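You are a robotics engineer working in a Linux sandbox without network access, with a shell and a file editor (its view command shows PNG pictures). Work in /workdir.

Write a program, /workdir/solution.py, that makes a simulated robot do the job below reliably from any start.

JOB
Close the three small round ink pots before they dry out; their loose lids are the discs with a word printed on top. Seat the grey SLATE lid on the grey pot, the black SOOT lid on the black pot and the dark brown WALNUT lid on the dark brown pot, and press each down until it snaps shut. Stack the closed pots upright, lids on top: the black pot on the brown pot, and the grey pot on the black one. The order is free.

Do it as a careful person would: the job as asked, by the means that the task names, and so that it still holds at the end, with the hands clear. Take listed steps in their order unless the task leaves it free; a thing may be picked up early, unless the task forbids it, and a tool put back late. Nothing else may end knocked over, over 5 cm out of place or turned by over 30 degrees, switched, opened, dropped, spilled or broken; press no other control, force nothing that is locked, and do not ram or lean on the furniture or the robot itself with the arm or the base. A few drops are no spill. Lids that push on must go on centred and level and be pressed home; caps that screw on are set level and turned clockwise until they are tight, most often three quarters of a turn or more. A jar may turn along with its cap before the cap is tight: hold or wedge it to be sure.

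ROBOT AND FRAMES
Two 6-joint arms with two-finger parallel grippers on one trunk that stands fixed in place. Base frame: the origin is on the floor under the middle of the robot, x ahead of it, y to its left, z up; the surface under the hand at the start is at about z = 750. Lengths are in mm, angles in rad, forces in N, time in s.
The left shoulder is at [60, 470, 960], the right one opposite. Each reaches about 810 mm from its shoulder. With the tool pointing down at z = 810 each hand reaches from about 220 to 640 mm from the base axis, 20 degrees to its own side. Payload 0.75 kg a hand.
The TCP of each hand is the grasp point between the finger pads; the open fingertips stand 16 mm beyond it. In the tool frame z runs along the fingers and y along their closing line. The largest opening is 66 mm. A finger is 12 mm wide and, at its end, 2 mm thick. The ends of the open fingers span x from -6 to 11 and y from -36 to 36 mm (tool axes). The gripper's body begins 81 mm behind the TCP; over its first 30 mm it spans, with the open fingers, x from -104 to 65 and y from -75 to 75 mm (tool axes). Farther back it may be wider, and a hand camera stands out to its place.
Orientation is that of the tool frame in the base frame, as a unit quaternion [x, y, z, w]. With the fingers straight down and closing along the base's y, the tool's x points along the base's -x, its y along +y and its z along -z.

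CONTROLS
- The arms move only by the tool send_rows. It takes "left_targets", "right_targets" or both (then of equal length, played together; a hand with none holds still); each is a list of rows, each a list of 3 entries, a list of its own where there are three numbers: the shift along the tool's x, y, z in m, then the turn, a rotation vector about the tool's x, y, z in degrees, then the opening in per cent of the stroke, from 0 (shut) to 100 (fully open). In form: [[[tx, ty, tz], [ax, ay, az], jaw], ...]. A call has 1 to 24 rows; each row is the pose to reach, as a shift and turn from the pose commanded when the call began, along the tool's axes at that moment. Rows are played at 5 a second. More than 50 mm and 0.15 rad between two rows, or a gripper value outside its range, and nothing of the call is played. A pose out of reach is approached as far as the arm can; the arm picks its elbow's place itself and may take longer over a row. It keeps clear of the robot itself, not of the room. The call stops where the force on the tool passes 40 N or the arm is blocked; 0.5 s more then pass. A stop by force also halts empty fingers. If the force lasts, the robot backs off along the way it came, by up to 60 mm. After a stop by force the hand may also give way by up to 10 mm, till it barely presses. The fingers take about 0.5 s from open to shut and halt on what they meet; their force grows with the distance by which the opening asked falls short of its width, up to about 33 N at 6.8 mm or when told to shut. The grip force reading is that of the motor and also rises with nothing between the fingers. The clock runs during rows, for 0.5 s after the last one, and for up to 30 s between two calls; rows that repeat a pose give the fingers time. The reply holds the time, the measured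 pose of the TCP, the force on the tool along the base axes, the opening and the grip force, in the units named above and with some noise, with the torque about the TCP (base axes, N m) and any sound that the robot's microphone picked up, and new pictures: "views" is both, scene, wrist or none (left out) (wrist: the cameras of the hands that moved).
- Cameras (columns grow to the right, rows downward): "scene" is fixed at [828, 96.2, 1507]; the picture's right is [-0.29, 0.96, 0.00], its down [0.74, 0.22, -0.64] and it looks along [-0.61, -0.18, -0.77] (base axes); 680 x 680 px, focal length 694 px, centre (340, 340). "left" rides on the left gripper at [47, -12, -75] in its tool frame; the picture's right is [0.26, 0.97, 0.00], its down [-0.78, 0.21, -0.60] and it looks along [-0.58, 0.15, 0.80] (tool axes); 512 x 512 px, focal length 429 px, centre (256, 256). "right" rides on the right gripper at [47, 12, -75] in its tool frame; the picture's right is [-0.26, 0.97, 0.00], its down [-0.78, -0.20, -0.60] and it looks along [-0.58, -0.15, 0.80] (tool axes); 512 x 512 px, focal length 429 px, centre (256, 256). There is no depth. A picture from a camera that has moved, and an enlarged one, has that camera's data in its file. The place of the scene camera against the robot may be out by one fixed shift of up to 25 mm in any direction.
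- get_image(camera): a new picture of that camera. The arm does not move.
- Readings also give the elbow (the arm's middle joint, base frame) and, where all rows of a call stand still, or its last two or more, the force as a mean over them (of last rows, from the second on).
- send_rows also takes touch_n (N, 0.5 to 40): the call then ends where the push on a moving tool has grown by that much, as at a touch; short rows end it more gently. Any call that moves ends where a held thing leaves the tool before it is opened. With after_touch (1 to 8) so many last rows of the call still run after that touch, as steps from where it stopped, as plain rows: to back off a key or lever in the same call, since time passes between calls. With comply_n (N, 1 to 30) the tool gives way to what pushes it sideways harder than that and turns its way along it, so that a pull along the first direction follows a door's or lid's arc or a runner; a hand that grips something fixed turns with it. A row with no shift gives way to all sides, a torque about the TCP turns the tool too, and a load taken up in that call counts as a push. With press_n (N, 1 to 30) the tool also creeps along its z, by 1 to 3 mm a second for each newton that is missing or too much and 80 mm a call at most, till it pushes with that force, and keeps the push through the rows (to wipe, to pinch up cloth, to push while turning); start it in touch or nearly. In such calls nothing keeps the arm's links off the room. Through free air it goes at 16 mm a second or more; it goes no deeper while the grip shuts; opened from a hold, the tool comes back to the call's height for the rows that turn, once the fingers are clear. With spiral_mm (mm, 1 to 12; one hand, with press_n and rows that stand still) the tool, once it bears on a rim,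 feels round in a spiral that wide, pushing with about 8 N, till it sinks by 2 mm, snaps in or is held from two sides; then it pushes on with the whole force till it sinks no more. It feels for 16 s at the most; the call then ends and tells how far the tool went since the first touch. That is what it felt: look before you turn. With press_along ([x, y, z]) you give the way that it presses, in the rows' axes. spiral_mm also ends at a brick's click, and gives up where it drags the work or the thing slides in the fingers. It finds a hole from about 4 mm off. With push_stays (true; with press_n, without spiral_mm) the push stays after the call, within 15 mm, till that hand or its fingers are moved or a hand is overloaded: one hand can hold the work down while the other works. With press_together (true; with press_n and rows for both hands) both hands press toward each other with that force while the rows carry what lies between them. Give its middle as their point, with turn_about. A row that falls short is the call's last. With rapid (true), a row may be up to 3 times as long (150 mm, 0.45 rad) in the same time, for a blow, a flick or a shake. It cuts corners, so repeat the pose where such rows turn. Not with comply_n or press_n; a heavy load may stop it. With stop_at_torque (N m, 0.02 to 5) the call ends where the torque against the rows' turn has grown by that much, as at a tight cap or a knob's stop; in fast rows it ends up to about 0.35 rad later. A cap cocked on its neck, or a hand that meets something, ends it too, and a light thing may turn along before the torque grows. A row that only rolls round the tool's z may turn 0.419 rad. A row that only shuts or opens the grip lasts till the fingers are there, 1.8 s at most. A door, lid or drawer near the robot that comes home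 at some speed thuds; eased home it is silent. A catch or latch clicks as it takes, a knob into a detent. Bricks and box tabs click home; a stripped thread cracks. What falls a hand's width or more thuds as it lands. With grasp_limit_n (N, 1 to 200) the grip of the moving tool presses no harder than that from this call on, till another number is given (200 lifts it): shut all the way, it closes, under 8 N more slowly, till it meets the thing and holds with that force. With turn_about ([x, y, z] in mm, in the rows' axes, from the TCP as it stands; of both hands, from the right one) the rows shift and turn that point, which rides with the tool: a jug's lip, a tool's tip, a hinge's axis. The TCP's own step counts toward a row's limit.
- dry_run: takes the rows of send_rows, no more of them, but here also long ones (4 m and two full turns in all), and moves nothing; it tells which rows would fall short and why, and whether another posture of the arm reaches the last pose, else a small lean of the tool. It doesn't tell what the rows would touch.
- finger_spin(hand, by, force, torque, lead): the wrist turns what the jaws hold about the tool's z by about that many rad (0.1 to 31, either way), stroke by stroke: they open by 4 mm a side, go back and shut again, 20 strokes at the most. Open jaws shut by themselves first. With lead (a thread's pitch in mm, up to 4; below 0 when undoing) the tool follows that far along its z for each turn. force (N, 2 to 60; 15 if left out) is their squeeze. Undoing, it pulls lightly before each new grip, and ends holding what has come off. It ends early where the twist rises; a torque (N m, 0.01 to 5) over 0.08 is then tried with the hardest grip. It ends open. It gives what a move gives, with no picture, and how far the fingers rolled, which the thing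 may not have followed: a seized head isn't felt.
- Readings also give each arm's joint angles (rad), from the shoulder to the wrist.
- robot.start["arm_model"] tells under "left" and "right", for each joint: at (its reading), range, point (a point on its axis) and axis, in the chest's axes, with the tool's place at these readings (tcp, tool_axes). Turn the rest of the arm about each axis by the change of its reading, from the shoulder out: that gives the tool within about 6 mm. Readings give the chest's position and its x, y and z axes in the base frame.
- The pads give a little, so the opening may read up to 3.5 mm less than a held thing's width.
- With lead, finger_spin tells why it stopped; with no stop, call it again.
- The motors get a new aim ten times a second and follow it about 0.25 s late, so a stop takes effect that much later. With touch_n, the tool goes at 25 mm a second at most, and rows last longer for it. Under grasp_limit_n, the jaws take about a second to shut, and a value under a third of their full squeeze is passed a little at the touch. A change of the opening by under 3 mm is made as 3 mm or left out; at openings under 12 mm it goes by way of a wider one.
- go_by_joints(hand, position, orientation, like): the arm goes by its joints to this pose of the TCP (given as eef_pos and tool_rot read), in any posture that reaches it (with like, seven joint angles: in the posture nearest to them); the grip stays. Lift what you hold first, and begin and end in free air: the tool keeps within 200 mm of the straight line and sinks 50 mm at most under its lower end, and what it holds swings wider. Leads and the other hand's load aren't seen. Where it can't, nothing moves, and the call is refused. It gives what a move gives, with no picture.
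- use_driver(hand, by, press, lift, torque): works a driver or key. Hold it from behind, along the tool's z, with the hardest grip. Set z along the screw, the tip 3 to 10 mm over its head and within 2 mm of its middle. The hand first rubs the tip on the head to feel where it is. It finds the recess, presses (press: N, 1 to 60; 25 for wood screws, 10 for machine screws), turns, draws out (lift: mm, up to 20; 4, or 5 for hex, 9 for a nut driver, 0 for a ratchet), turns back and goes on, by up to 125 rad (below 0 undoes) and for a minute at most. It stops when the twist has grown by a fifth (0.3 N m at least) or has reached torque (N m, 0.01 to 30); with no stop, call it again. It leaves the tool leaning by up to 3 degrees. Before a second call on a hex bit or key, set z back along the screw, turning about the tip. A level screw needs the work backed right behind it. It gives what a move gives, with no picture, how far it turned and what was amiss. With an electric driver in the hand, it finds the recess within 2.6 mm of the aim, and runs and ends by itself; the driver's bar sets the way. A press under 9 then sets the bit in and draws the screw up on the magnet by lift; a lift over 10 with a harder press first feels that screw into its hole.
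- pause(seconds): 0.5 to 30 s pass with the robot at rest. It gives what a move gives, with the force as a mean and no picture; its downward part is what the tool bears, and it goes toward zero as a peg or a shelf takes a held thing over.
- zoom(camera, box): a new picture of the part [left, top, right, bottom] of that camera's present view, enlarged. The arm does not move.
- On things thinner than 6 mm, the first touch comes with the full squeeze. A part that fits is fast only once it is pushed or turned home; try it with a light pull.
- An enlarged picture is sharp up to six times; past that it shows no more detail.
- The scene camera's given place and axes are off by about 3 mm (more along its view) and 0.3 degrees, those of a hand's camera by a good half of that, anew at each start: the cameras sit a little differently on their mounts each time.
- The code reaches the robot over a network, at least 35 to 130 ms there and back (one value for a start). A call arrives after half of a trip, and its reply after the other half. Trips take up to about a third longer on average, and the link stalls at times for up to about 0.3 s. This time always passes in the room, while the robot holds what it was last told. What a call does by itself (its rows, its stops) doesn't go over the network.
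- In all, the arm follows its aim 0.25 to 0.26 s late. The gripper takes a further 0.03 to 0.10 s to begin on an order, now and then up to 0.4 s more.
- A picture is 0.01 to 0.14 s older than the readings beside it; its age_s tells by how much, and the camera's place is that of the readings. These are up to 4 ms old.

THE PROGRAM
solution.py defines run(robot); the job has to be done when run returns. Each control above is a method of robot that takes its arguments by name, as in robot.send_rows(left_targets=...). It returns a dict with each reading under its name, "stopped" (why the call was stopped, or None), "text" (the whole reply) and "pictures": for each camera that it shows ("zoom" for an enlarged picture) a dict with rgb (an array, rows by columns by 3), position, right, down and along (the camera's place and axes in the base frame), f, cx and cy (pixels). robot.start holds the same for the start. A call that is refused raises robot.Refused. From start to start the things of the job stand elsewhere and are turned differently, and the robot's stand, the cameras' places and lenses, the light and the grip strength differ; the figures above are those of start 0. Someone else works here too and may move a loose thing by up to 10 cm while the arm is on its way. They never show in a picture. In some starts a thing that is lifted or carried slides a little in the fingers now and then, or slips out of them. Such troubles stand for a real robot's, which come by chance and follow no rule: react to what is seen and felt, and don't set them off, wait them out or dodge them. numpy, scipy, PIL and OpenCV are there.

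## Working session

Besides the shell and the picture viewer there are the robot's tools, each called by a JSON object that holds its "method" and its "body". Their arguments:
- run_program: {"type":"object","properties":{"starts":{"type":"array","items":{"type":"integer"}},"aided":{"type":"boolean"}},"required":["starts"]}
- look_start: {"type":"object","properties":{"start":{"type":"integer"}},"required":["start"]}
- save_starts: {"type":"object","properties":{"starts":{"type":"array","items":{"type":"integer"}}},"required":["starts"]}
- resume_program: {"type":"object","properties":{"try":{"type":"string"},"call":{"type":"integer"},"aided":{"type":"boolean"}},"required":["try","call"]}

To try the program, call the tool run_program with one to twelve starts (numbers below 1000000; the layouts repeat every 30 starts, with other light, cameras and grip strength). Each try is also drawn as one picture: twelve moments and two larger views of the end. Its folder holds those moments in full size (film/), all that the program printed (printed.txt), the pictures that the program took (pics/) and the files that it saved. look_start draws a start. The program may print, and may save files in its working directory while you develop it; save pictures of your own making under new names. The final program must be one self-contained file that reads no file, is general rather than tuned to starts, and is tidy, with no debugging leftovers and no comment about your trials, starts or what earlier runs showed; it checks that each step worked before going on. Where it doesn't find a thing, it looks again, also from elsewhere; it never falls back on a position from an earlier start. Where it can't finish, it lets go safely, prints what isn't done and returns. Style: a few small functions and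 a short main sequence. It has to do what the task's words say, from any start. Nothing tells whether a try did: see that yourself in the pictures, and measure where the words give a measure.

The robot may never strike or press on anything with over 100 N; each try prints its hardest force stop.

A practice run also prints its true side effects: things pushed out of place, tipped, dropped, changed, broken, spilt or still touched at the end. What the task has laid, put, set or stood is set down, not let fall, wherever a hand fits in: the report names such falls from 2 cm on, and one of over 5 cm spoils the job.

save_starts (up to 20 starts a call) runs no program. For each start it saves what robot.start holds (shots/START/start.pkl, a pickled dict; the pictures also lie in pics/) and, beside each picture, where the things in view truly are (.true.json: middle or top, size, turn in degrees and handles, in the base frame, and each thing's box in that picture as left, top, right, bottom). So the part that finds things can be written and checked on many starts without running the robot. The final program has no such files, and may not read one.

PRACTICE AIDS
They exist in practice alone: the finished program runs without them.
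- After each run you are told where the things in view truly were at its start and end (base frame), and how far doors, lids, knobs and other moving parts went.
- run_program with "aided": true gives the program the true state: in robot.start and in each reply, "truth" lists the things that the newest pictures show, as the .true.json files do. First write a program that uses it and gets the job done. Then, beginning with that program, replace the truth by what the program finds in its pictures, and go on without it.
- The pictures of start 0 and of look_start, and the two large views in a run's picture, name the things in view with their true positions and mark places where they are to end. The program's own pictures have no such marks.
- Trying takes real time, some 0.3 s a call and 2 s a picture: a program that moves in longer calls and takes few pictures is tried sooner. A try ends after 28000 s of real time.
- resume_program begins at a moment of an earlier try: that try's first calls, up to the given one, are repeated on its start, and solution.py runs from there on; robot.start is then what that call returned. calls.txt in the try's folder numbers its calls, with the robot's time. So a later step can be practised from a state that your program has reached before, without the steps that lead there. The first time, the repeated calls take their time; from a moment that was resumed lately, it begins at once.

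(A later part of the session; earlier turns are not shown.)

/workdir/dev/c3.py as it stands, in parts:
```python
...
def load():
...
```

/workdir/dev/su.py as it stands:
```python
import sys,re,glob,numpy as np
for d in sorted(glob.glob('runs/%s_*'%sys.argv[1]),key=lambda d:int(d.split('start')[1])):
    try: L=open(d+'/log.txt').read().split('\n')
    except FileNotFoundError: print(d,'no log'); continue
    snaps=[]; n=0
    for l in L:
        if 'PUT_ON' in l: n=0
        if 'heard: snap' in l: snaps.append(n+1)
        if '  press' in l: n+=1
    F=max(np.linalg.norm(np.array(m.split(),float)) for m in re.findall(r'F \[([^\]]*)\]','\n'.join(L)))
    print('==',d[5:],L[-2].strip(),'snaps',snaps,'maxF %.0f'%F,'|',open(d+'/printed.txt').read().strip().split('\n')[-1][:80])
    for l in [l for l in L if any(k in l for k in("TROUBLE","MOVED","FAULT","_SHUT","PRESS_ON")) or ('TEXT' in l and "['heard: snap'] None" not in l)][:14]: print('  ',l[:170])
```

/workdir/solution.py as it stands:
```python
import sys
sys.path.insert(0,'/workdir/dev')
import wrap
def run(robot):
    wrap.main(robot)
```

{"method": "run_program", "body": {"starts": [314,213], "aided": true}}

```text
start 314: the program ran to its end; ended at 351 s after 260 calls; force stops 0; side effects: none; picture: runs/045_start314/film.png
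truly, at the start (base frame, mm): walnut ink pot middle [383.0, 77.0, 758.0], turned -90.0 degrees; soot ink pot middle [491.0, -19.0, 759.0], turned 132.0 degrees; slate ink pot middle [432.0, -148.0, 757.0], turned -19.0 degrees; walnut ink pot lid middle [360.0, 140.0, 753.0], turned -90.0 degrees; soot ink pot lid middle [360.0, 0.0, 753.0], turned -90.0 degrees; slate ink pot lid middle [360.0, -140.0, 753.0], turned -90.0 degrees; washi tape roll middle [410.0, -260.0, 757.0], turned -90.0 degrees; journal card middle [635.0, 80.0, 766.0], turned 114.0 degrees; album tie middle [643.0, 181.0, 752.0]; chipboard card middle [595.0, 295.0, 750.0], turned -87.0 degrees; red album page middle [644.0, 63.0, 766.0], turned to 180.5 degrees (shut 0.0, open 180.0); album cover middle [642.0, 63.0, 756.0], turned to 180.5 degrees (shut 0.0, open 180.0); album tie middle [662.0, 174.0, 752.0]; album tie middle [659.0, -207.0, 753.0]; album tie middle [678.0, -230.0, 753.0]; striped album page middle [710.0, -83.0, 782.0], turned to -0.0 degrees (shut 0.0, open 180.0)
truly, at the end (base frame, mm): walnut ink pot middle [382.0, 78.0, 758.0], turned -90.0 degrees; soot ink pot middle [381.0, 76.0, 777.0], turned 145.0 degrees; slate ink pot middle [380.0, 76.0, 795.0], turned -1.0 degrees; walnut ink pot lid middle [382.0, 78.0, 764.0], turned -92.0 degrees; soot ink pot lid middle [381.0, 76.0, 784.0], turned -88.0 degrees; washi tape roll middle [410.0, -260.0, 757.0], turned -90.0 degrees; rubber stamp middle [575.0, -525.0, 764.0], turned -84.0 degrees; slate ink pot lid middle [380.0, 76.0, 800.0], turned -79.0 degrees; rubber stamp middle [635.0, -522.0, 764.0], turned -95.0 degrees
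truly, parts that move: red album page turns from 0 (shut) to 180 (open) degrees: 180.5 at the start, 180.5 to 180.5 on the way, 180.5 at the end; album cover turns from 0 (shut) to 180 (open) degrees: 180.5 at the start, 180.5 to 180.5 on the way, 180.5 at the end; striped album page turns from 0 (shut) to 180 (open) degrees: -0 at the start, -0 to -0 on the way, -0 at the end; olive album page turns from 0 (shut) to 180 (open) degrees: -0 at the start, -0 to -0 on the way, -0 at the end; brown album page turns from 0 (shut) to 180 (open) degrees: -0 at the start, -0 to -0 on the way, -0 at the end
Trouble: out of reach
The pots are closed and stacked.

start 213: the program ran to its end; ended at 322 s after 238 calls; force stops 0; side effects: none; picture: runs/045_start213/film.png
truly, at the start (base frame, mm): walnut ink pot middle [443.0, -49.0, 758.0], turned 147.0 degrees; soot ink pot middle [337.0, 14.0, 759.0], turned -66.0 degrees; slate ink pot middle [475.0, -289.0, 757.0], turned 122.0 degrees; walnut ink pot lid middle [360.0, 90.0, 753.0], turned -90.0 degrees; soot ink pot lid middle [360.0, -50.0, 753.0], turned -90.0 degrees; washi tape roll middle [410.0, -310.0, 757.0], turned -90.0 degrees; slate ink pot lid middle [360.0, -190.0, 753.0], turned -90.0 degrees; album tie middle [659.0, -257.0, 753.0]; album tie middle [678.0, -280.0, 753.0]; grid craft mat middle [709.0, -279.0, 751.0], turned -90.0 degrees; striped album page middle [710.0, -133.0, 782.0], turned to -0.0 degrees (shut 0.0, open 180.0); olive album page middle [707.0, -133.0, 773.0], turned to -0.0 degrees (shut 0.0, open 180.0); lace tag middle [717.0, -122.0, 785.0], turned -44.0 degrees; brown album page middle [708.0, -133.0, 764.0], turned to -0.0 degrees (shut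 0.0, open 180.0); paper bag album middle [706.0, -130.0, 767.0], turned -66.0 degrees; floral pull-out card middle [754.0, -211.0, 785.0], turned -66.0 degrees
truly, at the end (base frame, mm): walnut ink pot middle [443.0, -50.0, 758.0], turned 147.0 degrees; soot ink pot middle [443.0, -51.0, 777.0], turned -78.0 degrees; slate ink pot middle [443.0, -51.0, 795.0], turned 146.0 degrees; walnut ink pot lid middle [443.0, -50.0, 764.0], turned -104.0 degrees; soot ink pot lid middle [443.0, -51.0, 784.0], turned -95.0 degrees; washi tape roll middle [410.0, -310.0, 757.0], turned -90.0 degrees; colored pencil middle [385.0, 634.0, 753.0], turned -117.0 degrees; colored pencil middle [398.0, 701.0, 753.0], turned -103.0 degrees; chipboard tag middle [585.0, 380.0, 750.0], turned -2.0 degrees; torn blotted tag middle [578.0, 515.0, 750.0], turned -76.0 degrees; rubber stamp middle [575.0, -575.0, 764.0], turned -84.0 degrees; colored pencil middle [405.0, 745.0, 753.0], turned -97.0 degrees; chipboard card middle [595.0, 245.0, 750.0], turned -87.0 degrees; rubber stamp middle [635.0, -572.0, 764.0], turned -95.0 degrees; slate ink pot lid middle [443.0, -51.0, 800.0], turned -83.0 degrees
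truly, parts that move: striped album page turns from 0 (shut) to 180 (open) degrees: -0 at the start, -0 to -0 on the way, -0 at the end; olive album page turns from 0 (shut) to 180 (open) degrees: -0 at the start, -0 to -0 on the way, -0 at the end; brown album page turns from 0 (shut) to 180 (open) degrees: -0 at the start, -0 to -0 on the way, -0 at the end; red album page turns from 0 (shut) to 180 (open) degrees: 180.5 at the start, 180.5 to 180.5 on the way, 180.5 at the end; album cover turns from 0 (shut) to 180 (open) degrees: 180.5 at the start, 180.5 to 180.5 on the way, 180.5 at the end
The pots are closed and stacked.
```

```bash
cd /workdir && echo '{}' > dev/faults.json; python3 dev/su.py 045; sed -n '/FAULT far/,+16p' runs/045_start314/log.txt | cut -c1-140; grep -h posture runs/045_start213/log.txt | cut -c1-130 | sed -n '3p;6p;9p;12p;15p'
```

```text
== 045_start213 321.9 #238 END cpu 100.51 snaps [1, 1, 1] maxF 31 | The pots are closed and stacked.
== 045_start314 351.3 #259 END cpu 97.20 snaps [1, 1, 1] maxF 31 | The pots are closed and stacked.
    106.2 #74 FAULT far
    109.0 #75 TEXT ['right hand out of reach, approached as far as the arm can: row 2 (row 2: joint 2 at its end (1 is at the shoulder); short by 11.0 mm and 0.0 rad)'] None
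    109.7 #76 TROUBLE in move : out of reach
    111.1 #77 MOVED soot ink pot lid [515.0, 4.0, 798.0] [509.0, -2.0, 795.0]
 106.2 #74 FAULT far
 109.0 #75 TEXT ['right hand out of reach, approached as far as the arm can: row 2 (row 2: joint 2 at its end (1 is at the shoulder); short 
 109.7 #76 TROUBLE in move : out of reach
 109.7 #76 FREE_HANDS
 111.1 #77 MOVED soot ink pot lid [515.0, 4.0, 798.0] [509.0, -2.0, 795.0]
 111.1 #77   move right [515.6   0.8 821.3] err [ -5.5  -5.7 -12.9] q5 1.27 F [-5. -4. -7.] open 43.00
 111.1 #77 SET_DOWN right soot lid [363.3  -2.3 750. ]
 111.1 #77  posture right cost 0.00 skew [ 1.6 -1.4 -0. ] lean -0.00 swing [0.] rho [557.]
 111.1 #77 CARRY right soot lid [363.3  -2.3 780.6]
 112.8 #78   move right [473.1  -4.6 800. ] err [ -4.   -2.9 -14.3] q5 1.02 F [21. 22. -6.] open 43.00
 114.3 #79   move right [436.3  -4.  800. ] err [-0.5  0.7 -1.7] q5 0.93 F [20. 22. -6.] open 43.00
 115.9 #80   move right [399.6  -3.4 800. ] err [1.1 0.2 1.1] q5 0.86 F [16. 20. -7.] open 43.00
 117.7 #81   move right [362.9  -2.8 798.6] err [-1.  -0.5  0.2] q5 0.78 F [11. 16. -7.] open 43.00
 119.0 #82   lower right [362.9  -2.8 786.6] err [-3.5 -3.4 -9.4] rot [-1.   0.6  0.3] F [-4. -5.  5.]
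 120.4 #83   lower right [362.9  -2.8 776.6] err [-0.7  0.3 -0.3] rot [ 0.3 -0.1 -0.2] F [-1. -2.  6.]
 121.8 #84   lower right [362.9  -2.8 770.6] err [-0.2 -0.3 -0.8] rot [ 0.2  0.  -0.1] F [-4. -6.  5.]
 123.2 #85   lower right [362.9  -2.8 767.6] err [-0.  -0.5  1.4] rot [ 0.2  0.  -0.1] F [-3. -2.  4.]
  48.8 #24  posture right cost 1.44 skew [ 0. -4. -0.] lean 20.63 swing [0. 0.] rho [633. 571.]
 101.2 #65  posture right cost 0.00 skew [ 0.6 -3.   0. ] lean -0.00 swing [0. 0.] rho [515. 555.]
 185.2 #124  posture right cost 0.00 skew [ 0.4 -3.2 -0. ] lean -0.00 swing [0. 0.] rho [410. 455.]
 238.8 #168  posture right cost 0.03 skew [ 0.6 -3.4 -0. ] lean 2.29 swing [0. 0.] rho [556. 568.]
 278.0 #202  posture right cost 0.07 skew [ 0.3 -3.4 -0. ] lean 4.58 swing [0. 0.] rho [454. 568.]
```

```bash
cd /workdir && cp dev/sol.py dev/sol_v45.py
```

```text
(no output)
```

{"method": "run_program", "body": {"starts": [230,231,232,233,234,235,236,237,238,239], "aided": true}}

```text
start 230: the program ran to its end; ended at 347 s after 264 calls; force stops 0; side effects: none; picture: runs/046_start230/film.png
truly, at the start (base frame, mm): walnut ink pot middle [407.0, 59.0, 758.0], turned 48.0 degrees; soot ink pot middle [405.0, -36.0, 759.0], turned 45.0 degrees; slate ink pot middle [382.0, -193.0, 757.0], turned -59.0 degrees; walnut ink pot lid middle [310.0, 40.0, 753.0], turned -90.0 degrees; soot ink pot lid middle [310.0, -100.0, 753.0], turned -90.0 degrees; slate ink pot lid middle [310.0, -240.0, 753.0], turned -90.0 degrees; washi tape roll middle [360.0, -360.0, 757.0], turned -90.0 degrees; album tie middle [609.0, -307.0, 753.0]; album tie middle [628.0, -330.0, 753.0]; striped album page middle [660.0, -183.0, 782.0], turned to -0.0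 degrees (shut 0.0, open 180.0); olive album page middle [657.0, -183.0, 773.0], turned to -0.0 degrees (shut 0.0, open 180.0); lace tag middle [667.0, -172.0, 785.0], turned -44.0 degrees; brown album page middle [658.0, -183.0, 764.0], turned to -0.0 degrees (shut 0.0, open 180.0); paper bag album middle [656.0, -180.0, 767.0], turned -66.0 degrees; red album page middle [594.0, -37.0, 766.0], turned to 180.5 degrees (shut 0.0, open 180.0); journal card middle [585.0, -20.0, 766.0], turned 114.0 degrees
truly, at the end (base frame, mm): walnut ink pot middle [408.0, 60.0, 758.0], turned 48.0 degrees; soot ink pot middle [410.0, 61.0, 777.0], turned 53.0 degrees; slate ink pot middle [409.0, 61.0, 795.0], turned -102.0 degrees; walnut ink pot lid middle [408.0, 60.0, 764.0], turned -79.0 degrees; soot ink pot lid middle [410.0, 61.0, 784.0], turned -87.0 degrees; washi tape roll middle [360.0, -360.0, 757.0], turned -90.0 degrees; colored pencil middle [335.0, 584.0, 753.0], turned -117.0 degrees; colored pencil middle [348.0, 651.0, 753.0], turned -103.0 degrees; colored pencil middle [355.0, 695.0, 753.0], turned -97.0 degrees; rubber stamp middle [525.0, -625.0, 764.0], turned -84.0 degrees; album tie middle [609.0, -307.0, 753.0]; chipboard card middle [545.0, 195.0, 750.0], turned -87.0 degrees; rubber stamp middle [585.0, -622.0, 764.0], turned -95.0 degrees; album tie middle [628.0, -330.0, 753.0]; slate ink pot lid middle [409.0, 61.0, 800.0], turned -135.0 degrees; grid craft mat middle [659.0, -329.0, 751.0], turned -90.0 degrees
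truly, parts that move: striped album page turns from 0 (shut) to 180 (open) degrees: -0 at the start, -0 to -0 on the way, -0 at the end; olive album page turns from 0 (shut) to 180 (open) degrees: -0 at the start, -0 to -0 on the way, -0 at the end; brown album page turns from 0 (shut) to 180 (open) degrees: -0 at the start, -0 to -0 on the way, -0 at the end; red album page turns from 0 (shut) to 180 (open) degrees: 180.5 at the start, 180.5 to 180.5 on the way, 180.5 at the end; album cover turns from 0 (shut) to 180 (open) degrees: 180.5 at the start, 180.5 to 180.5 on the way, 180.5 at the end; hole punch lever turns from 0 (shut) to 22 (open) degrees: -0 at the start, -0 to -0 on the way, -0 at the end
The pots are closed and stacked.

start 231: the program ran to its end; ended at 385 s after 249 calls; force stops 0; side effects: none; picture: runs/046_start231/film.png
truly, at the start (base frame, mm): walnut ink pot middle [391.0, 83.0, 758.0], turned 173.0 degrees; soot ink pot middle [457.0, -104.0, 759.0], turned 84.0 degrees; slate ink pot middle [445.0, -211.0, 757.0], turned 59.0 degrees; walnut ink pot lid middle [310.0, 90.0, 753.0], turned -90.0 degrees; soot ink pot lid middle [310.0, -50.0, 753.0], turned -90.0 degrees; washi tape roll middle [360.0, -310.0, 757.0], turned -90.0 degrees; slate ink pot lid middle [310.0, -190.0, 753.0], turned -90.0 degrees; album tie middle [609.0, -257.0, 753.0]; chipboard card middle [545.0, 245.0, 750.0], turned -87.0 degrees; album tie middle [628.0, -280.0, 753.0]; album tie middle [593.0, 131.0, 752.0]; journal card middle [585.0, 29.0, 766.0], turned 114.0 degrees; album tie middle [612.0, 123.0, 752.0]; red album page middle [594.0, 13.0, 766.0], turned to 180.5 degrees (shut 0.0, open 180.0); grid craft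 mat middle [659.0, -279.0, 751.0], turned -90.0 degrees; album cover middle [592.0, 13.0, 756.0], turned to 180.5 degrees (shut 0.0, open 180.0)
truly, at the end (base frame, mm): walnut ink pot middle [392.0, 83.0, 758.0], turned 173.0 degrees; soot ink pot middle [392.0, 84.0, 777.0], turned 98.0 degrees; slate ink pot middle [393.0, 84.0, 795.0], turned 24.0 degrees; walnut ink pot lid middle [392.0, 83.0, 764.0], turned -84.0 degrees; soot ink pot lid middle [392.0, 84.0, 784.0], turned -91.0 degrees; washi tape roll middle [360.0, -310.0, 757.0], turned -90.0 degrees; rubber stamp middle [525.0, -575.0, 764.0], turned -84.0 degrees; chipboard card middle [545.0, 245.0, 750.0], turned -87.0 degrees; rubber stamp middle [585.0, -572.0, 764.0], turned -95.0 degrees; slate ink pot lid middle [393.0, 84.0, 800.0], turned -141.0 degrees; album tie middle [609.0, -257.0, 753.0]; album tie middle [628.0, -280.0, 753.0]
truly, parts that move: red album page turns from 0 (shut) to 180 (open) degrees: 180.5 at the start, 180.5 to 180.5 on the way, 180.5 at the end; album cover turns from 0 (shut) to 180 (open) degrees: 180.5 at the start, 180.5 to 180.5 on the way, 180.5 at the end; striped album page turns from 0 (shut) to 180 (open) degrees: -0 at the start, -0 to -0 on the way, -0 at the end; olive album page turns from 0 (shut) to 180 (open) degrees: -0 at the start, -0 to -0 on the way, -0 at the end; brown album page turns from 0 (shut) to 180 (open) degrees: -0 at the start, -0 to -0 on the way, -0 at the end; hole punch lever turns from 0 (shut) to 22 (open) degrees: -0 at the start, -0 to -0 on the way, -0 at the end
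The pots are closed and stacked.

start 232: the program ran to its end; ended at 370 s after 258 calls; force stops 0; side effects: none; picture: runs/046_start232/film.png
truly, at the start (base frame, mm): walnut ink pot middle [465.0, 170.0, 758.0], turned -108.0 degrees; soot ink pot middle [463.0, 71.0, 759.0], turned -93.0 degrees; slate ink pot middle [511.0, -157.0, 757.0], turned -20.0 degrees; walnut ink pot lid middle [360.0, 140.0, 753.0], turned -90.0 degrees; soot ink pot lid middle [360.0, 0.0, 753.0], turned -90.0 degrees; chipboard card middle [595.0, 295.0, 750.0], turned -87.0 degrees; slate ink pot lid middle [360.0, -140.0, 753.0], turned -90.0 degrees; album tie middle [643.0, 181.0, 752.0]; album tie middle [662.0, 173.0, 752.0]; journal card middle [635.0, 79.0, 766.0], turned 114.0 degrees; red album page middle [644.0, 63.0, 766.0], turned to 180.5 degrees (shut 0.0, open 180.0); washi tape roll middle [410.0, -260.0, 757.0], turned -90.0 degrees; album cover middle [642.0, 63.0, 756.0], turned to 180.5 degrees (shut 0.0, open 180.0); chipboard tag middle [585.0, 430.0, 750.0], turned -2.0 degrees; chipboard card middle [690.0, 300.0, 750.0], turned -94.0 degrees; chipboard tag middle [695.0, 430.0, 750.0], turned 3.0 degrees
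truly, at the end (base frame, mm): walnut ink pot middle [465.0, 170.0, 758.0], turned -108.0 degrees; soot ink pot middle [465.0, 171.0, 777.0], turned -87.0 degrees; slate ink pot middle [464.0, 171.0, 795.0], turned 24.0 degrees; walnut ink pot lid middle [465.0, 170.0, 764.0], turned -78.0 degrees; soot ink pot lid middle [465.0, 171.0, 784.0], turned -80.0 degrees; washi tape roll middle [410.0, -260.0, 757.0], turned -90.0 degrees; slate ink pot lid middle [464.0, 171.0, 800.0], turned -61.0 degrees; rubber stamp middle [575.0, -525.0, 764.0], turned -84.0 degrees; chipboard card middle [595.0, 295.0, 750.0], turned -87.0 degrees; rubber stamp middle [635.0, -522.0, 764.0], turned -95.0 degrees
truly, parts that move: red album page turns from 0 (shut) to 180 (open) degrees: 180.5 at the start, 180.5 to 180.5 on the way, 180.5 at the end; album cover turns from 0 (shut) to 180 (open) degrees: 180.5 at the start, 180.5 to 180.5 on the way, 180.5 at the end; striped album page turns from 0 (shut) to 180 (open) degrees: -0 at the start, -0 to -0 on the way, -0 at the end; olive album page turns from 0 (shut) to 180 (open) degrees: -0 at the start, -0 to -0 on the way, -0 at the end; brown album page turns from 0 (shut) to 180 (open) degrees: -0 at the start, -0 to -0 on the way, -0 at the end
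The pots are closed and stacked.

start 233: the program ran to its end; ended at 347 s after 260 calls; force stops 0; side effects: none; picture: runs/046_start233/film.png
truly, at the start (base frame, mm): walnut ink pot middle [457.0, 73.0, 758.0], turned -30.0 degrees; soot ink pot middle [446.0, -179.0, 759.0], turned -38.0 degrees; slate ink pot middle [394.0, -107.0, 757.0], turned 89.0 degrees; walnut ink pot lid middle [360.0, 90.0, 753.0], turned -90.0 degrees; soot ink pot lid middle [360.0, -50.0, 753.0], turned -90.0 degrees; washi tape roll middle [410.0, -310.0, 757.0], turned -90.0 degrees; slate ink pot lid middle [360.0, -190.0, 753.0], turned -90.0 degrees; album tie middle [659.0, -257.0, 753.0]; album tie middle [678.0, -280.0, 753.0]; rubber stamp middle [575.0, -575.0, 764.0], turned -84.0 degrees; grid craft mat middle [709.0, -279.0, 751.0], turned -90.0 degrees; rubber stamp middle [635.0, -572.0, 764.0], turned -95.0 degrees; floral pull-out card middle [754.0, -211.0, 785.0], turned -66.0 degrees; striped album page middle [710.0, -133.0, 782.0], turned to -0.0 degrees (shut 0.0, open 180.0); olive album page middle [707.0, -133.0, 773.0], turned to -0.0 degrees (shut 0.0, open 180.0); brown album page middle [708.0, -133.0, 764.0], turned to -0.0 degrees (shut 0.0, open 180.0)
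truly, at the end (base frame, mm): walnut ink pot middle [458.0, 73.0, 758.0], turned -30.0 degrees; soot ink pot middle [456.0, 75.0, 777.0], turned -6.0 degrees; slate ink pot middle [455.0, 76.0, 795.0], turned 74.0 degrees; walnut ink pot lid middle [458.0, 73.0, 764.0], turned -83.0 degrees; soot ink pot lid middle [456.0, 75.0, 784.0], turned -96.0 degrees; washi tape roll middle [410.0, -310.0, 757.0], turned -90.0 degrees; rubber stamp middle [575.0, -575.0, 764.0], turned -84.0 degrees; slate ink pot lid middle [455.0, 76.0, 800.0], turned -100.0 degrees; rubber stamp middle [635.0, -572.0, 764.0], turned -95.0 degrees
truly, parts that move: striped album page turns from 0 (shut) to 180 (open) degrees: -0 at the start, -0 to -0 on the way, -0 at the end; olive album page turns from 0 (shut) to 180 (open) degrees: -0 at the start, -0 to -0 on the way, -0 at the end; brown album page turns from 0 (shut) to 180 (open) degrees: -0 at the start, -0 to -0 on the way, -0 at the end; red album page turns from 0 (shut) to 180 (open) degrees: 180.5 at the start, 180.5 to 180.5 on the way, 180.5 at the end; album cover turns from 0 (shut) to 180 (open) degrees: 180.5 at the start, 180.5 to 180.5 on the way, 180.5 at the end
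The pots are closed and stacked.

start 234: the program ran to its end; ended at 341 s after 259 calls; force stops 0; side effects: none; picture: runs/046_start234/film.png
truly, at the start (base frame, mm): walnut ink pot middle [436.0, 86.0, 758.0], turned -70.0 degrees; soot ink pot middle [482.0, -62.0, 759.0], turned 65.0 degrees; slate ink pot middle [511.0, -247.0, 757.0], turned 59.0 degrees; walnut ink pot lid middle [360.0, 90.0, 753.0], turned -90.0 degrees; soot ink pot lid middle [360.0, -50.0, 753.0], turned -90.0 degrees; slate ink pot lid middle [360.0, -190.0, 753.0], turned -90.0 degrees; washi tape roll middle [410.0, -310.0, 757.0], turned -90.0 degrees; chipboard card middle [595.0, 245.0, 750.0], turned -87.0 degrees; journal card middle [635.0, 29.0, 766.0], turned 114.0 degrees; album tie middle [643.0, 131.0, 752.0]; red album page middle [644.0, 13.0, 766.0], turned to 180.5 degrees (shut 0.0, open 180.0); album cover middle [642.0, 13.0, 756.0], turned to 180.5 degrees (shut 0.0, open 180.0); album tie middle [659.0, -257.0, 753.0]; album tie middle [662.0, 123.0, 752.0]; album tie middle [678.0, -280.0, 753.0]; striped album page middle [710.0, -133.0, 782.0], turned to -0.0 degrees (shut 0.0, open 180.0)
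truly, at the end (base frame, mm): walnut ink pot middle [436.0, 87.0, 758.0], turned -71.0 degrees; soot ink pot middle [436.0, 88.0, 777.0], turned 46.0 degrees; slate ink pot middle [437.0, 89.0, 795.0], turned 101.0 degrees; walnut ink pot lid middle [436.0, 87.0, 764.0], turned -84.0 degrees; soot ink pot lid middle [436.0, 88.0, 784.0], turned -120.0 degrees; washi tape roll middle [410.0, -310.0, 757.0], turned -90.0 degrees; rubber stamp middle [575.0, -575.0, 764.0], turned -84.0 degrees; slate ink pot lid middle [437.0, 89.0, 800.0], turned -65.0 degrees; rubber stamp middle [635.0, -572.0, 764.0], turned -95.0 degrees
truly, parts that move: red album page turns from 0 (shut) to 180 (open) degrees: 180.5 at the start, 180.5 to 180.5 on the way, 180.5 at the end; album cover turns from 0 (shut) to 180 (open) degrees: 180.5 at the start, 180.5 to 180.5 on the way, 180.5 at the end; striped album page turns from 0 (shut) to 180 (open) degrees: -0 at the start, -0 to -0 on the way, -0 at the end; olive album page turns from 0 (shut) to 180 (open) degrees: -0 at the start, -0 to -0 on the way, -0 at the end; brown album page turns from 0 (shut) to 180 (open) degrees: -0 at the start, -0 to -0 on the way, -0 at the end
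The pots are closed and stacked.

start 235: the program ran to its end; ended at 329 s after 255 calls; force stops 0; side effects: none; picture: runs/046_start235/film.png
truly, at the start (base frame, mm): walnut ink pot middle [418.0, 102.0, 758.0], turned -2.0 degrees; soot ink pot middle [497.0, -170.0, 759.0], turned -61.0 degrees; slate ink pot middle [464.0, -277.0, 757.0], turned 57.0 degrees; walnut ink pot lid middle [360.0, 40.0, 753.0], turned -90.0 degrees; soot ink pot lid middle [360.0, -100.0, 753.0], turned -90.0 degrees; washi tape roll middle [410.0, -360.0, 757.0], turned -90.0 degrees; slate ink pot lid middle [360.0, -240.0, 753.0], turned -90.0 degrees; album tie middle [659.0, -307.0, 753.0]; journal card middle [635.0, -21.0, 766.0], turned 114.0 degrees; album tie middle [678.0, -330.0, 753.0]; red album page middle [644.0, -37.0, 766.0], turned to 180.5 degrees (shut 0.0, open 180.0); album cover middle [642.0, -37.0, 756.0], turned to 180.5 degrees (shut 0.0, open 180.0); album tie middle [643.0, 81.0, 752.0]; chipboard card middle [595.0, 195.0, 750.0], turned -87.0 degrees; grid craft mat middle [709.0, -329.0, 751.0], turned -90.0 degrees; rubber stamp middle [575.0, -625.0, 764.0], turned -84.0 degrees
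truly, at the end (base frame, mm): walnut ink pot middle [419.0, 101.0, 758.0], turned -3.0 degrees; soot ink pot middle [418.0, 100.0, 777.0], turned 24.0 degrees; slate ink pot middle [419.0, 100.0, 795.0], turned 100.0 degrees; walnut ink pot lid middle [419.0, 101.0, 764.0], turned -82.0 degrees; soot ink pot lid middle [418.0, 100.0, 784.0], turned -23.0 degrees; washi tape roll middle [410.0, -360.0, 757.0], turned -90.0 degrees; slate ink pot lid middle [419.0, 100.0, 800.0], turned -59.0 degrees; rubber stamp middle [575.0, -625.0, 764.0], turned -84.0 degrees; chipboard card middle [595.0, 195.0, 750.0], turned -87.0 degrees; rubber stamp middle [635.0, -622.0, 764.0], turned -95.0 degrees; album tie middle [659.0, -307.0, 753.0]
truly, parts that move: red album page turns from 0 (shut) to 180 (open) degrees: 180.5 at the start, 180.5 to 180.5 on the way, 180.5 at the end; album cover turns from 0 (shut) to 180 (open) degrees: 180.5 at the start, 180.5 to 180.5 on the way, 180.5 at the end; olive album page turns from 0 (shut) to 180 (open) degrees: -0 at the start, -0 to -0 on the way, -0 at the end; striped album page turns from 0 (shut) to 180 (open) degrees: -0 at the start, -0 to -0 on the way, -0 at the end; brown album page turns from 0 (shut) to 180 (open) degrees: -0 at the start, -0 to -0 on the way, -0 at the end
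The pots are closed and stacked.

start 236: the program ran to its end; ended at 398 s after 289 calls; force stops 0; side effects: none; picture: runs/046_start236/film.png
truly, at the start (base frame, mm): walnut ink pot middle [513.0, 132.0, 758.0], turned -124.0 degrees; soot ink pot middle [481.0, -103.0, 759.0], turned 138.0 degrees; slate ink pot middle [473.0, -222.0, 757.0], turned -167.0 degrees; walnut ink pot lid middle [360.0, 40.0, 753.0], turned -90.0 degrees; soot ink pot lid middle [360.0, -100.0, 753.0], turned -90.0 degrees; slate ink pot lid middle [360.0, -240.0, 753.0], turned -90.0 degrees; washi tape roll middle [410.0, -360.0, 757.0], turned -90.0 degrees; album tie middle [659.0, -307.0, 753.0]; album tie middle [678.0, -330.0, 753.0]; chipboard card middle [595.0, 195.0, 750.0], turned -87.0 degrees; journal card middle [635.0, -21.0, 766.0], turned 114.0 degrees; album tie middle [643.0, 81.0, 752.0]; red album page middle [644.0, -37.0, 766.0], turned to 180.5 degrees (shut 0.0, open 180.0); striped album page middle [710.0, -183.0, 782.0], turned to -0.0 degrees (shut 0.0, open 180.0); album cover middle [642.0, -37.0, 756.0], turned to 180.5 degrees (shut 0.0, open 180.0); olive album page middle [707.0, -183.0, 773.0], turned to -0.0 degrees (shut 0.0, open 180.0)
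truly, at the end (base frame, mm): walnut ink pot middle [512.0, 134.0, 758.0], turned -124.0 degrees; soot ink pot middle [509.0, 133.0, 777.0], turned 178.0 degrees; slate ink pot middle [509.0, 134.0, 795.0], turned -118.0 degrees; walnut ink pot lid middle [512.0, 134.0, 764.0], turned -72.0 degrees; soot ink pot lid middle [509.0, 133.0, 784.0], turned -61.0 degrees; washi tape roll middle [410.0, -360.0, 757.0], turned -90.0 degrees; rubber stamp middle [575.0, -625.0, 764.0], turned -84.0 degrees; slate ink pot lid middle [509.0, 134.0, 800.0], turned -47.0 degrees; chipboard card middle [595.0, 195.0, 750.0], turned -87.0 degrees; rubber stamp middle [635.0, -622.0, 764.0], turned -95.0 degrees; album tie middle [659.0, -307.0, 753.0]
truly, parts that move: red album page turns from 0 (shut) to 180 (open) degrees: 180.5 at the start, 180.5 to 180.5 on the way, 180.5 at the end; striped album page turns from 0 (shut) to 180 (open) degrees: -0 at the start, -0 to -0 on the way, -0 at the end; album cover turns from 0 (shut) to 180 (open) degrees: 180.5 at the start, 180.5 to 180.5 on the way, 180.5 at the end; olive album page turns from 0 (shut) to 180 (open) degrees: -0 at the start, -0 to -0 on the way, -0 at the end; brown album page turns from 0 (shut) to 180 (open) degrees: -0 at the start, -0 to -0 on the way, -0 at the end
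The pots are closed and stacked.

start 237: the program ran to its end; ended at 417 s after 292 calls; force stops 0; side effects: none; picture: runs/046_start237/film.png
truly, at the start (base frame, mm): walnut ink pot middle [388.0, 210.0, 758.0], turned 66.0 degrees; soot ink pot middle [431.0, 76.0, 759.0], turned -58.0 degrees; slate ink pot middle [445.0, -160.0, 757.0], turned 71.0 degrees; walnut ink pot lid middle [310.0, 90.0, 753.0], turned -90.0 degrees; soot ink pot lid middle [310.0, -50.0, 753.0], turned -90.0 degrees; slate ink pot lid middle [310.0, -190.0, 753.0], turned -90.0 degrees; washi tape roll middle [360.0, -310.0, 757.0], turned -90.0 degrees; chipboard card middle [545.0, 245.0, 750.0], turned -87.0 degrees; album tie middle [609.0, -257.0, 753.0]; striped album page middle [660.0, -133.0, 782.0], turned to -0.0 degrees (shut 0.0, open 180.0); olive album page middle [657.0, -133.0, 773.0], turned to -0.0 degrees (shut 0.0, open 180.0); lace tag middle [667.0, -122.0, 785.0], turned -44.0 degrees; red album page middle [594.0, 13.0, 766.0], turned to 180.5 degrees (shut 0.0, open 180.0); brown album page middle [658.0, -133.0, 764.0], turned to -0.0 degrees (shut 0.0, open 180.0); journal card middle [585.0, 29.0, 766.0], turned 114.0 degrees; album tie middle [628.0, -280.0, 753.0]
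truly, at the end (base frame, mm): walnut ink pot middle [388.0, 210.0, 758.0], turned 67.0 degrees; soot ink pot middle [388.0, 210.0, 777.0], turned -52.0 degrees; slate ink pot middle [388.0, 209.0, 795.0], turned 118.0 degrees; walnut ink pot lid middle [388.0, 210.0, 764.0], turned -71.0 degrees; soot ink pot lid middle [388.0, 210.0, 784.0], turned -64.0 degrees; washi tape roll middle [360.0, -310.0, 757.0], turned -90.0 degrees; slate ink pot lid middle [388.0, 209.0, 800.0], turned -53.0 degrees; colored pencil middle [335.0, 634.0, 753.0], turned -117.0 degrees; chipboard tag middle [535.0, 380.0, 750.0], turned -2.0 degrees; torn blotted tag middle [528.0, 515.0, 750.0], turned -76.0 degrees; rubber stamp middle [525.0, -575.0, 764.0], turned -84.0 degrees; colored pencil middle [348.0, 701.0, 753.0], turned -103.0 degrees; chipboard card middle [545.0, 245.0, 750.0], turned -87.0 degrees; rubber stamp middle [585.0, -572.0, 764.0], turned -95.0 degrees; colored pencil middle [356.0, 744.0, 753.0], turned -97.0 degrees; chipboard tag middle [645.0, 380.0, 750.0], turned 3.0 degrees
truly, parts that move: striped album page turns from 0 (shut) to 180 (open) degrees: -0 at the start, -0 to -0 on the way, -0 at the end; olive album page turns from 0 (shut) to 180 (open) degrees: -0 at the start, -0 to -0 on the way, -0 at the end; red album page turns from 0 (shut) to 180 (open) degrees: 180.5 at the start, 180.5 to 180.5 on the way, 180.5 at the end; brown album page turns from 0 (shut) to 180 (open) degrees: -0 at the start, -0 to -0 on the way, -0 at the end; album cover turns from 0 (shut) to 180 (open) degrees: 180.5 at the start, 180.5 to 180.5 on the way, 180.5 at the end; hole punch lever turns from 0 (shut) to 22 (open) degrees: -0 at the start, -0 to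 -0 on the way, -0 at the end
Trouble: it is not where it was
Trouble: the soot pot is not where it was
The pots are closed and stacked.

start 238: the program ran to its end; ended at 422 s after 308 calls; force stops 0; side effects: none; picture: runs/046_start238/film.png
truly, at the start (base frame, mm): walnut ink pot middle [509.0, -18.0, 758.0], turned -78.0 degrees; soot ink pot middle [503.0, -85.0, 759.0], turned 30.0 degrees; slate ink pot middle [483.0, -201.0, 757.0], turned 174.0 degrees; walnut ink pot lid middle [410.0, 90.0, 753.0], turned -90.0 degrees; soot ink pot lid middle [410.0, -50.0, 753.0], turned -90.0 degrees; slate ink pot lid middle [410.0, -190.0, 753.0], turned -90.0 degrees; washi tape roll middle [460.0, -310.0, 757.0], turned -90.0 degrees; chipboard card middle [645.0, 245.0, 750.0], turned -87.0 degrees; album tie middle [693.0, 131.0, 752.0]; journal card middle [685.0, 29.0, 766.0], turned 114.0 degrees; album tie middle [712.0, 123.0, 752.0]; red album page middle [694.0, 13.0, 766.0], turned to 180.5 degrees (shut 0.0, open 180.0); chipboard tag middle [635.0, 380.0, 750.0], turned -2.0 degrees; album cover middle [692.0, 13.0, 756.0], turned to 180.5 degrees (shut 0.0, open 180.0); album tie middle [709.0, -257.0, 753.0]; chipboard card middle [740.0, 250.0, 750.0], turned -94.0 degrees
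truly, at the end (base frame, mm): walnut ink pot middle [516.0, 48.0, 758.0], turned -83.0 degrees; soot ink pot middle [517.0, 48.0, 777.0], turned 63.0 degrees; slate ink pot middle [517.0, 49.0, 795.0], turned -155.0 degrees; walnut ink pot lid middle [516.0, 48.0, 764.0], turned -85.0 degrees; soot ink pot lid middle [517.0, 48.0, 784.0], turned -66.0 degrees; washi tape roll middle [460.0, -310.0, 757.0], turned -90.0 degrees; rubber stamp middle [625.0, -575.0, 764.0], turned -84.0 degrees
truly, parts that move: red album page turns from 0 (shut) to 180 (open) degrees: 180.5 at the start, 180.5 to 180.5 on the way, 180.5 at the end; album cover turns from 0 (shut) to 180 (open) degrees: 180.5 at the start, 180.5 to 180.5 on the way, 180.5 at the end; striped album page turns from 0 (shut) to 180 (open) degrees: -0 at the start, -0 to -0 on the way, -0 at the end; olive album page turns from 0 (shut) to 180 (open) degrees: -0 at the start, -0 to -0 on the way, -0 at the end; brown album page turns from 0 (shut) to 180 (open) degrees: -0 at the start, -0 to -0 on the way, -0 at the end
Trouble: it is not where it was
Trouble: the walnut pot is not where it was
The pots are closed and stacked.

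start 239: the program ran to its end; ended at 355 s after 260 calls; force stops 0; side effects: none; picture: runs/046_start239/film.png
truly, at the start (base frame, mm): walnut ink pot middle [442.0, 142.0, 758.0], turned 63.0 degrees; soot ink pot middle [373.0, -34.0, 759.0], turned 66.0 degrees; slate ink pot middle [458.0, -233.0, 757.0], turned 57.0 degrees; walnut ink pot lid middle [310.0, 90.0, 753.0], turned -90.0 degrees; soot ink pot lid middle [310.0, -50.0, 753.0], turned -90.0 degrees; slate ink pot lid middle [310.0, -190.0, 753.0], turned -90.0 degrees; washi tape roll middle [360.0, -310.0, 757.0], turned -90.0 degrees; chipboard card middle [545.0, 245.0, 750.0], turned -87.0 degrees; album tie middle [609.0, -257.0, 753.0]; journal card middle [585.0, 29.0, 766.0], turned 114.0 degrees; album tie middle [593.0, 131.0, 752.0]; red album page middle [594.0, 13.0, 766.0], turned to 180.5 degrees (shut 0.0, open 180.0); album tie middle [628.0, -280.0, 753.0]; album cover middle [592.0, 13.0, 756.0], turned to 180.5 degrees (shut 0.0, open 180.0); album tie middle [612.0, 123.0, 752.0]; striped album page middle [660.0, -133.0, 782.0], turned to -0.0 degrees (shut 0.0, open 180.0)
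truly, at the end (base frame, mm): walnut ink pot middle [442.0, 142.0, 758.0], turned 64.0 degrees; soot ink pot middle [443.0, 141.0, 777.0], turned 85.0 degrees; slate ink pot middle [443.0, 143.0, 795.0], turned 110.0 degrees; walnut ink pot lid middle [442.0, 142.0, 764.0], turned -74.0 degrees; soot ink pot lid middle [443.0, 141.0, 784.0], turned -76.0 degrees; washi tape roll middle [360.0, -310.0, 757.0], turned -90.0 degrees; colored pencil middle [335.0, 634.0, 753.0], turned -117.0 degrees; chipboard tag middle [535.0, 380.0, 750.0], turned -2.0 degrees; torn blotted tag middle [528.0, 515.0, 750.0], turned -76.0 degrees; rubber stamp middle [525.0, -575.0, 764.0], turned -84.0 degrees; slate ink pot lid middle [443.0, 143.0, 800.0], turned -55.0 degrees; colored pencil middle [348.0, 701.0, 753.0], turned -103.0 degrees; chipboard card middle [545.0, 245.0, 750.0], turned -87.0 degrees; rubber stamp middle [585.0, -572.0, 764.0], turned -95.0 degrees; colored pencil middle [356.0, 744.0, 753.0], turned -97.0 degrees; chipboard tag middle [645.0, 380.0, 750.0], turned 3.0 degrees
truly, parts that move: red album page turns from 0 (shut) to 180 (open) degrees: 180.5 at the start, 180.5 to 180.5 on the way, 180.5 at the end; album cover turns from 0 (shut) to 180 (open) degrees: 180.5 at the start, 180.5 to 180.5 on the way, 180.5 at the end; striped album page turns from 0 (shut) to 180 (open) degrees: -0 at the start, -0 to -0 on the way, -0 at the end; olive album page turns from 0 (shut) to 180 (open) degrees: -0 at the start, -0 to -0 on the way, -0 at the end; brown album page turns from 0 (shut) to 180 (open) degrees: -0 at the start, -0 to -0 on the way, -0 at the end; hole punch lever turns from 0 (shut) to 22 (open) degrees: -0 at the start, -0 to -0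 on the way, -0 at the end
The pots are closed and stacked.
```

```bash
cd /workdir && python3 dev/su.py 046 | cut -c1-120; python3 - <<'E'
import pickle,glob,numpy as np
J=[j for d in glob.glob('runs/046_*') for j in pickle.load(open(d+'/joints.pkl','rb')) if len(j['path'])]
P=np.vstack([j['path'] for j in J]); print('q2 max %.3f  q4 min %.3f'%(P[:,1].max(),P[:,2].min()))
E
cp dev/sol.py solution.py; python3 -m py_compile solution.py && cmp solution.py dev/sol_v45.py
```

```text
== 046_start230 346.9 #264 END cpu 98.31 snaps [1, 1, 1] maxF 31 | The pots are closed and stacked.
== 046_start231 385.3 #249 END cpu 143.16 snaps [1, 3, 1] maxF 30 | The pots are closed and stacked.
== 046_start232 370.3 #258 END cpu 110.89 snaps [1, 1, 1] maxF 31 | The pots are closed and stacked.
== 046_start233 346.7 #260 END cpu 97.58 snaps [1, 1, 1] maxF 29 | The pots are closed and stacked.
== 046_start234 341.3 #259 END cpu 100.35 snaps [1, 1, 1] maxF 32 | The pots are closed and stacked.
== 046_start235 328.9 #255 END cpu 76.20 snaps [1, 2, 1] maxF 28 | The pots are closed and stacked.
== 046_start236 397.8 #289 END cpu 91.78 snaps [1, 1, 1] maxF 30 | The pots are closed and stacked.
== 046_start237 416.9 #292 END cpu 137.30 snaps [1, 1, 1] maxF 29 | The pots are closed and stacked.
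     80.1 #54 MOVED soot ink pot [431.0, 76.0, 759.0] [383.0, 115.0, 759.0]
     80.1 #55 TROUBLE in sight : it is not where it was
     97.3 #67 TROUBLE in inspect : the soot pot is not where it was
== 046_start238 421.9 #308 END cpu 126.24 snaps [1, 1, 1] maxF 32 | The pots are closed and stacked.
     47.8 #21 MOVED walnut ink pot [509.0, -18.0, 758.0] [515.0, 47.0, 758.0]
     47.8 #22 TROUBLE in sight : it is not where it was
     66.6 #38 TROUBLE in inspect : the walnut pot is not where it was
== 046_start239 355.2 #260 END cpu 88.05 snaps [1, 1, 1] maxF 30 | The pots are closed and stacked.
q2 max 1.074  q4 min 0.642
```

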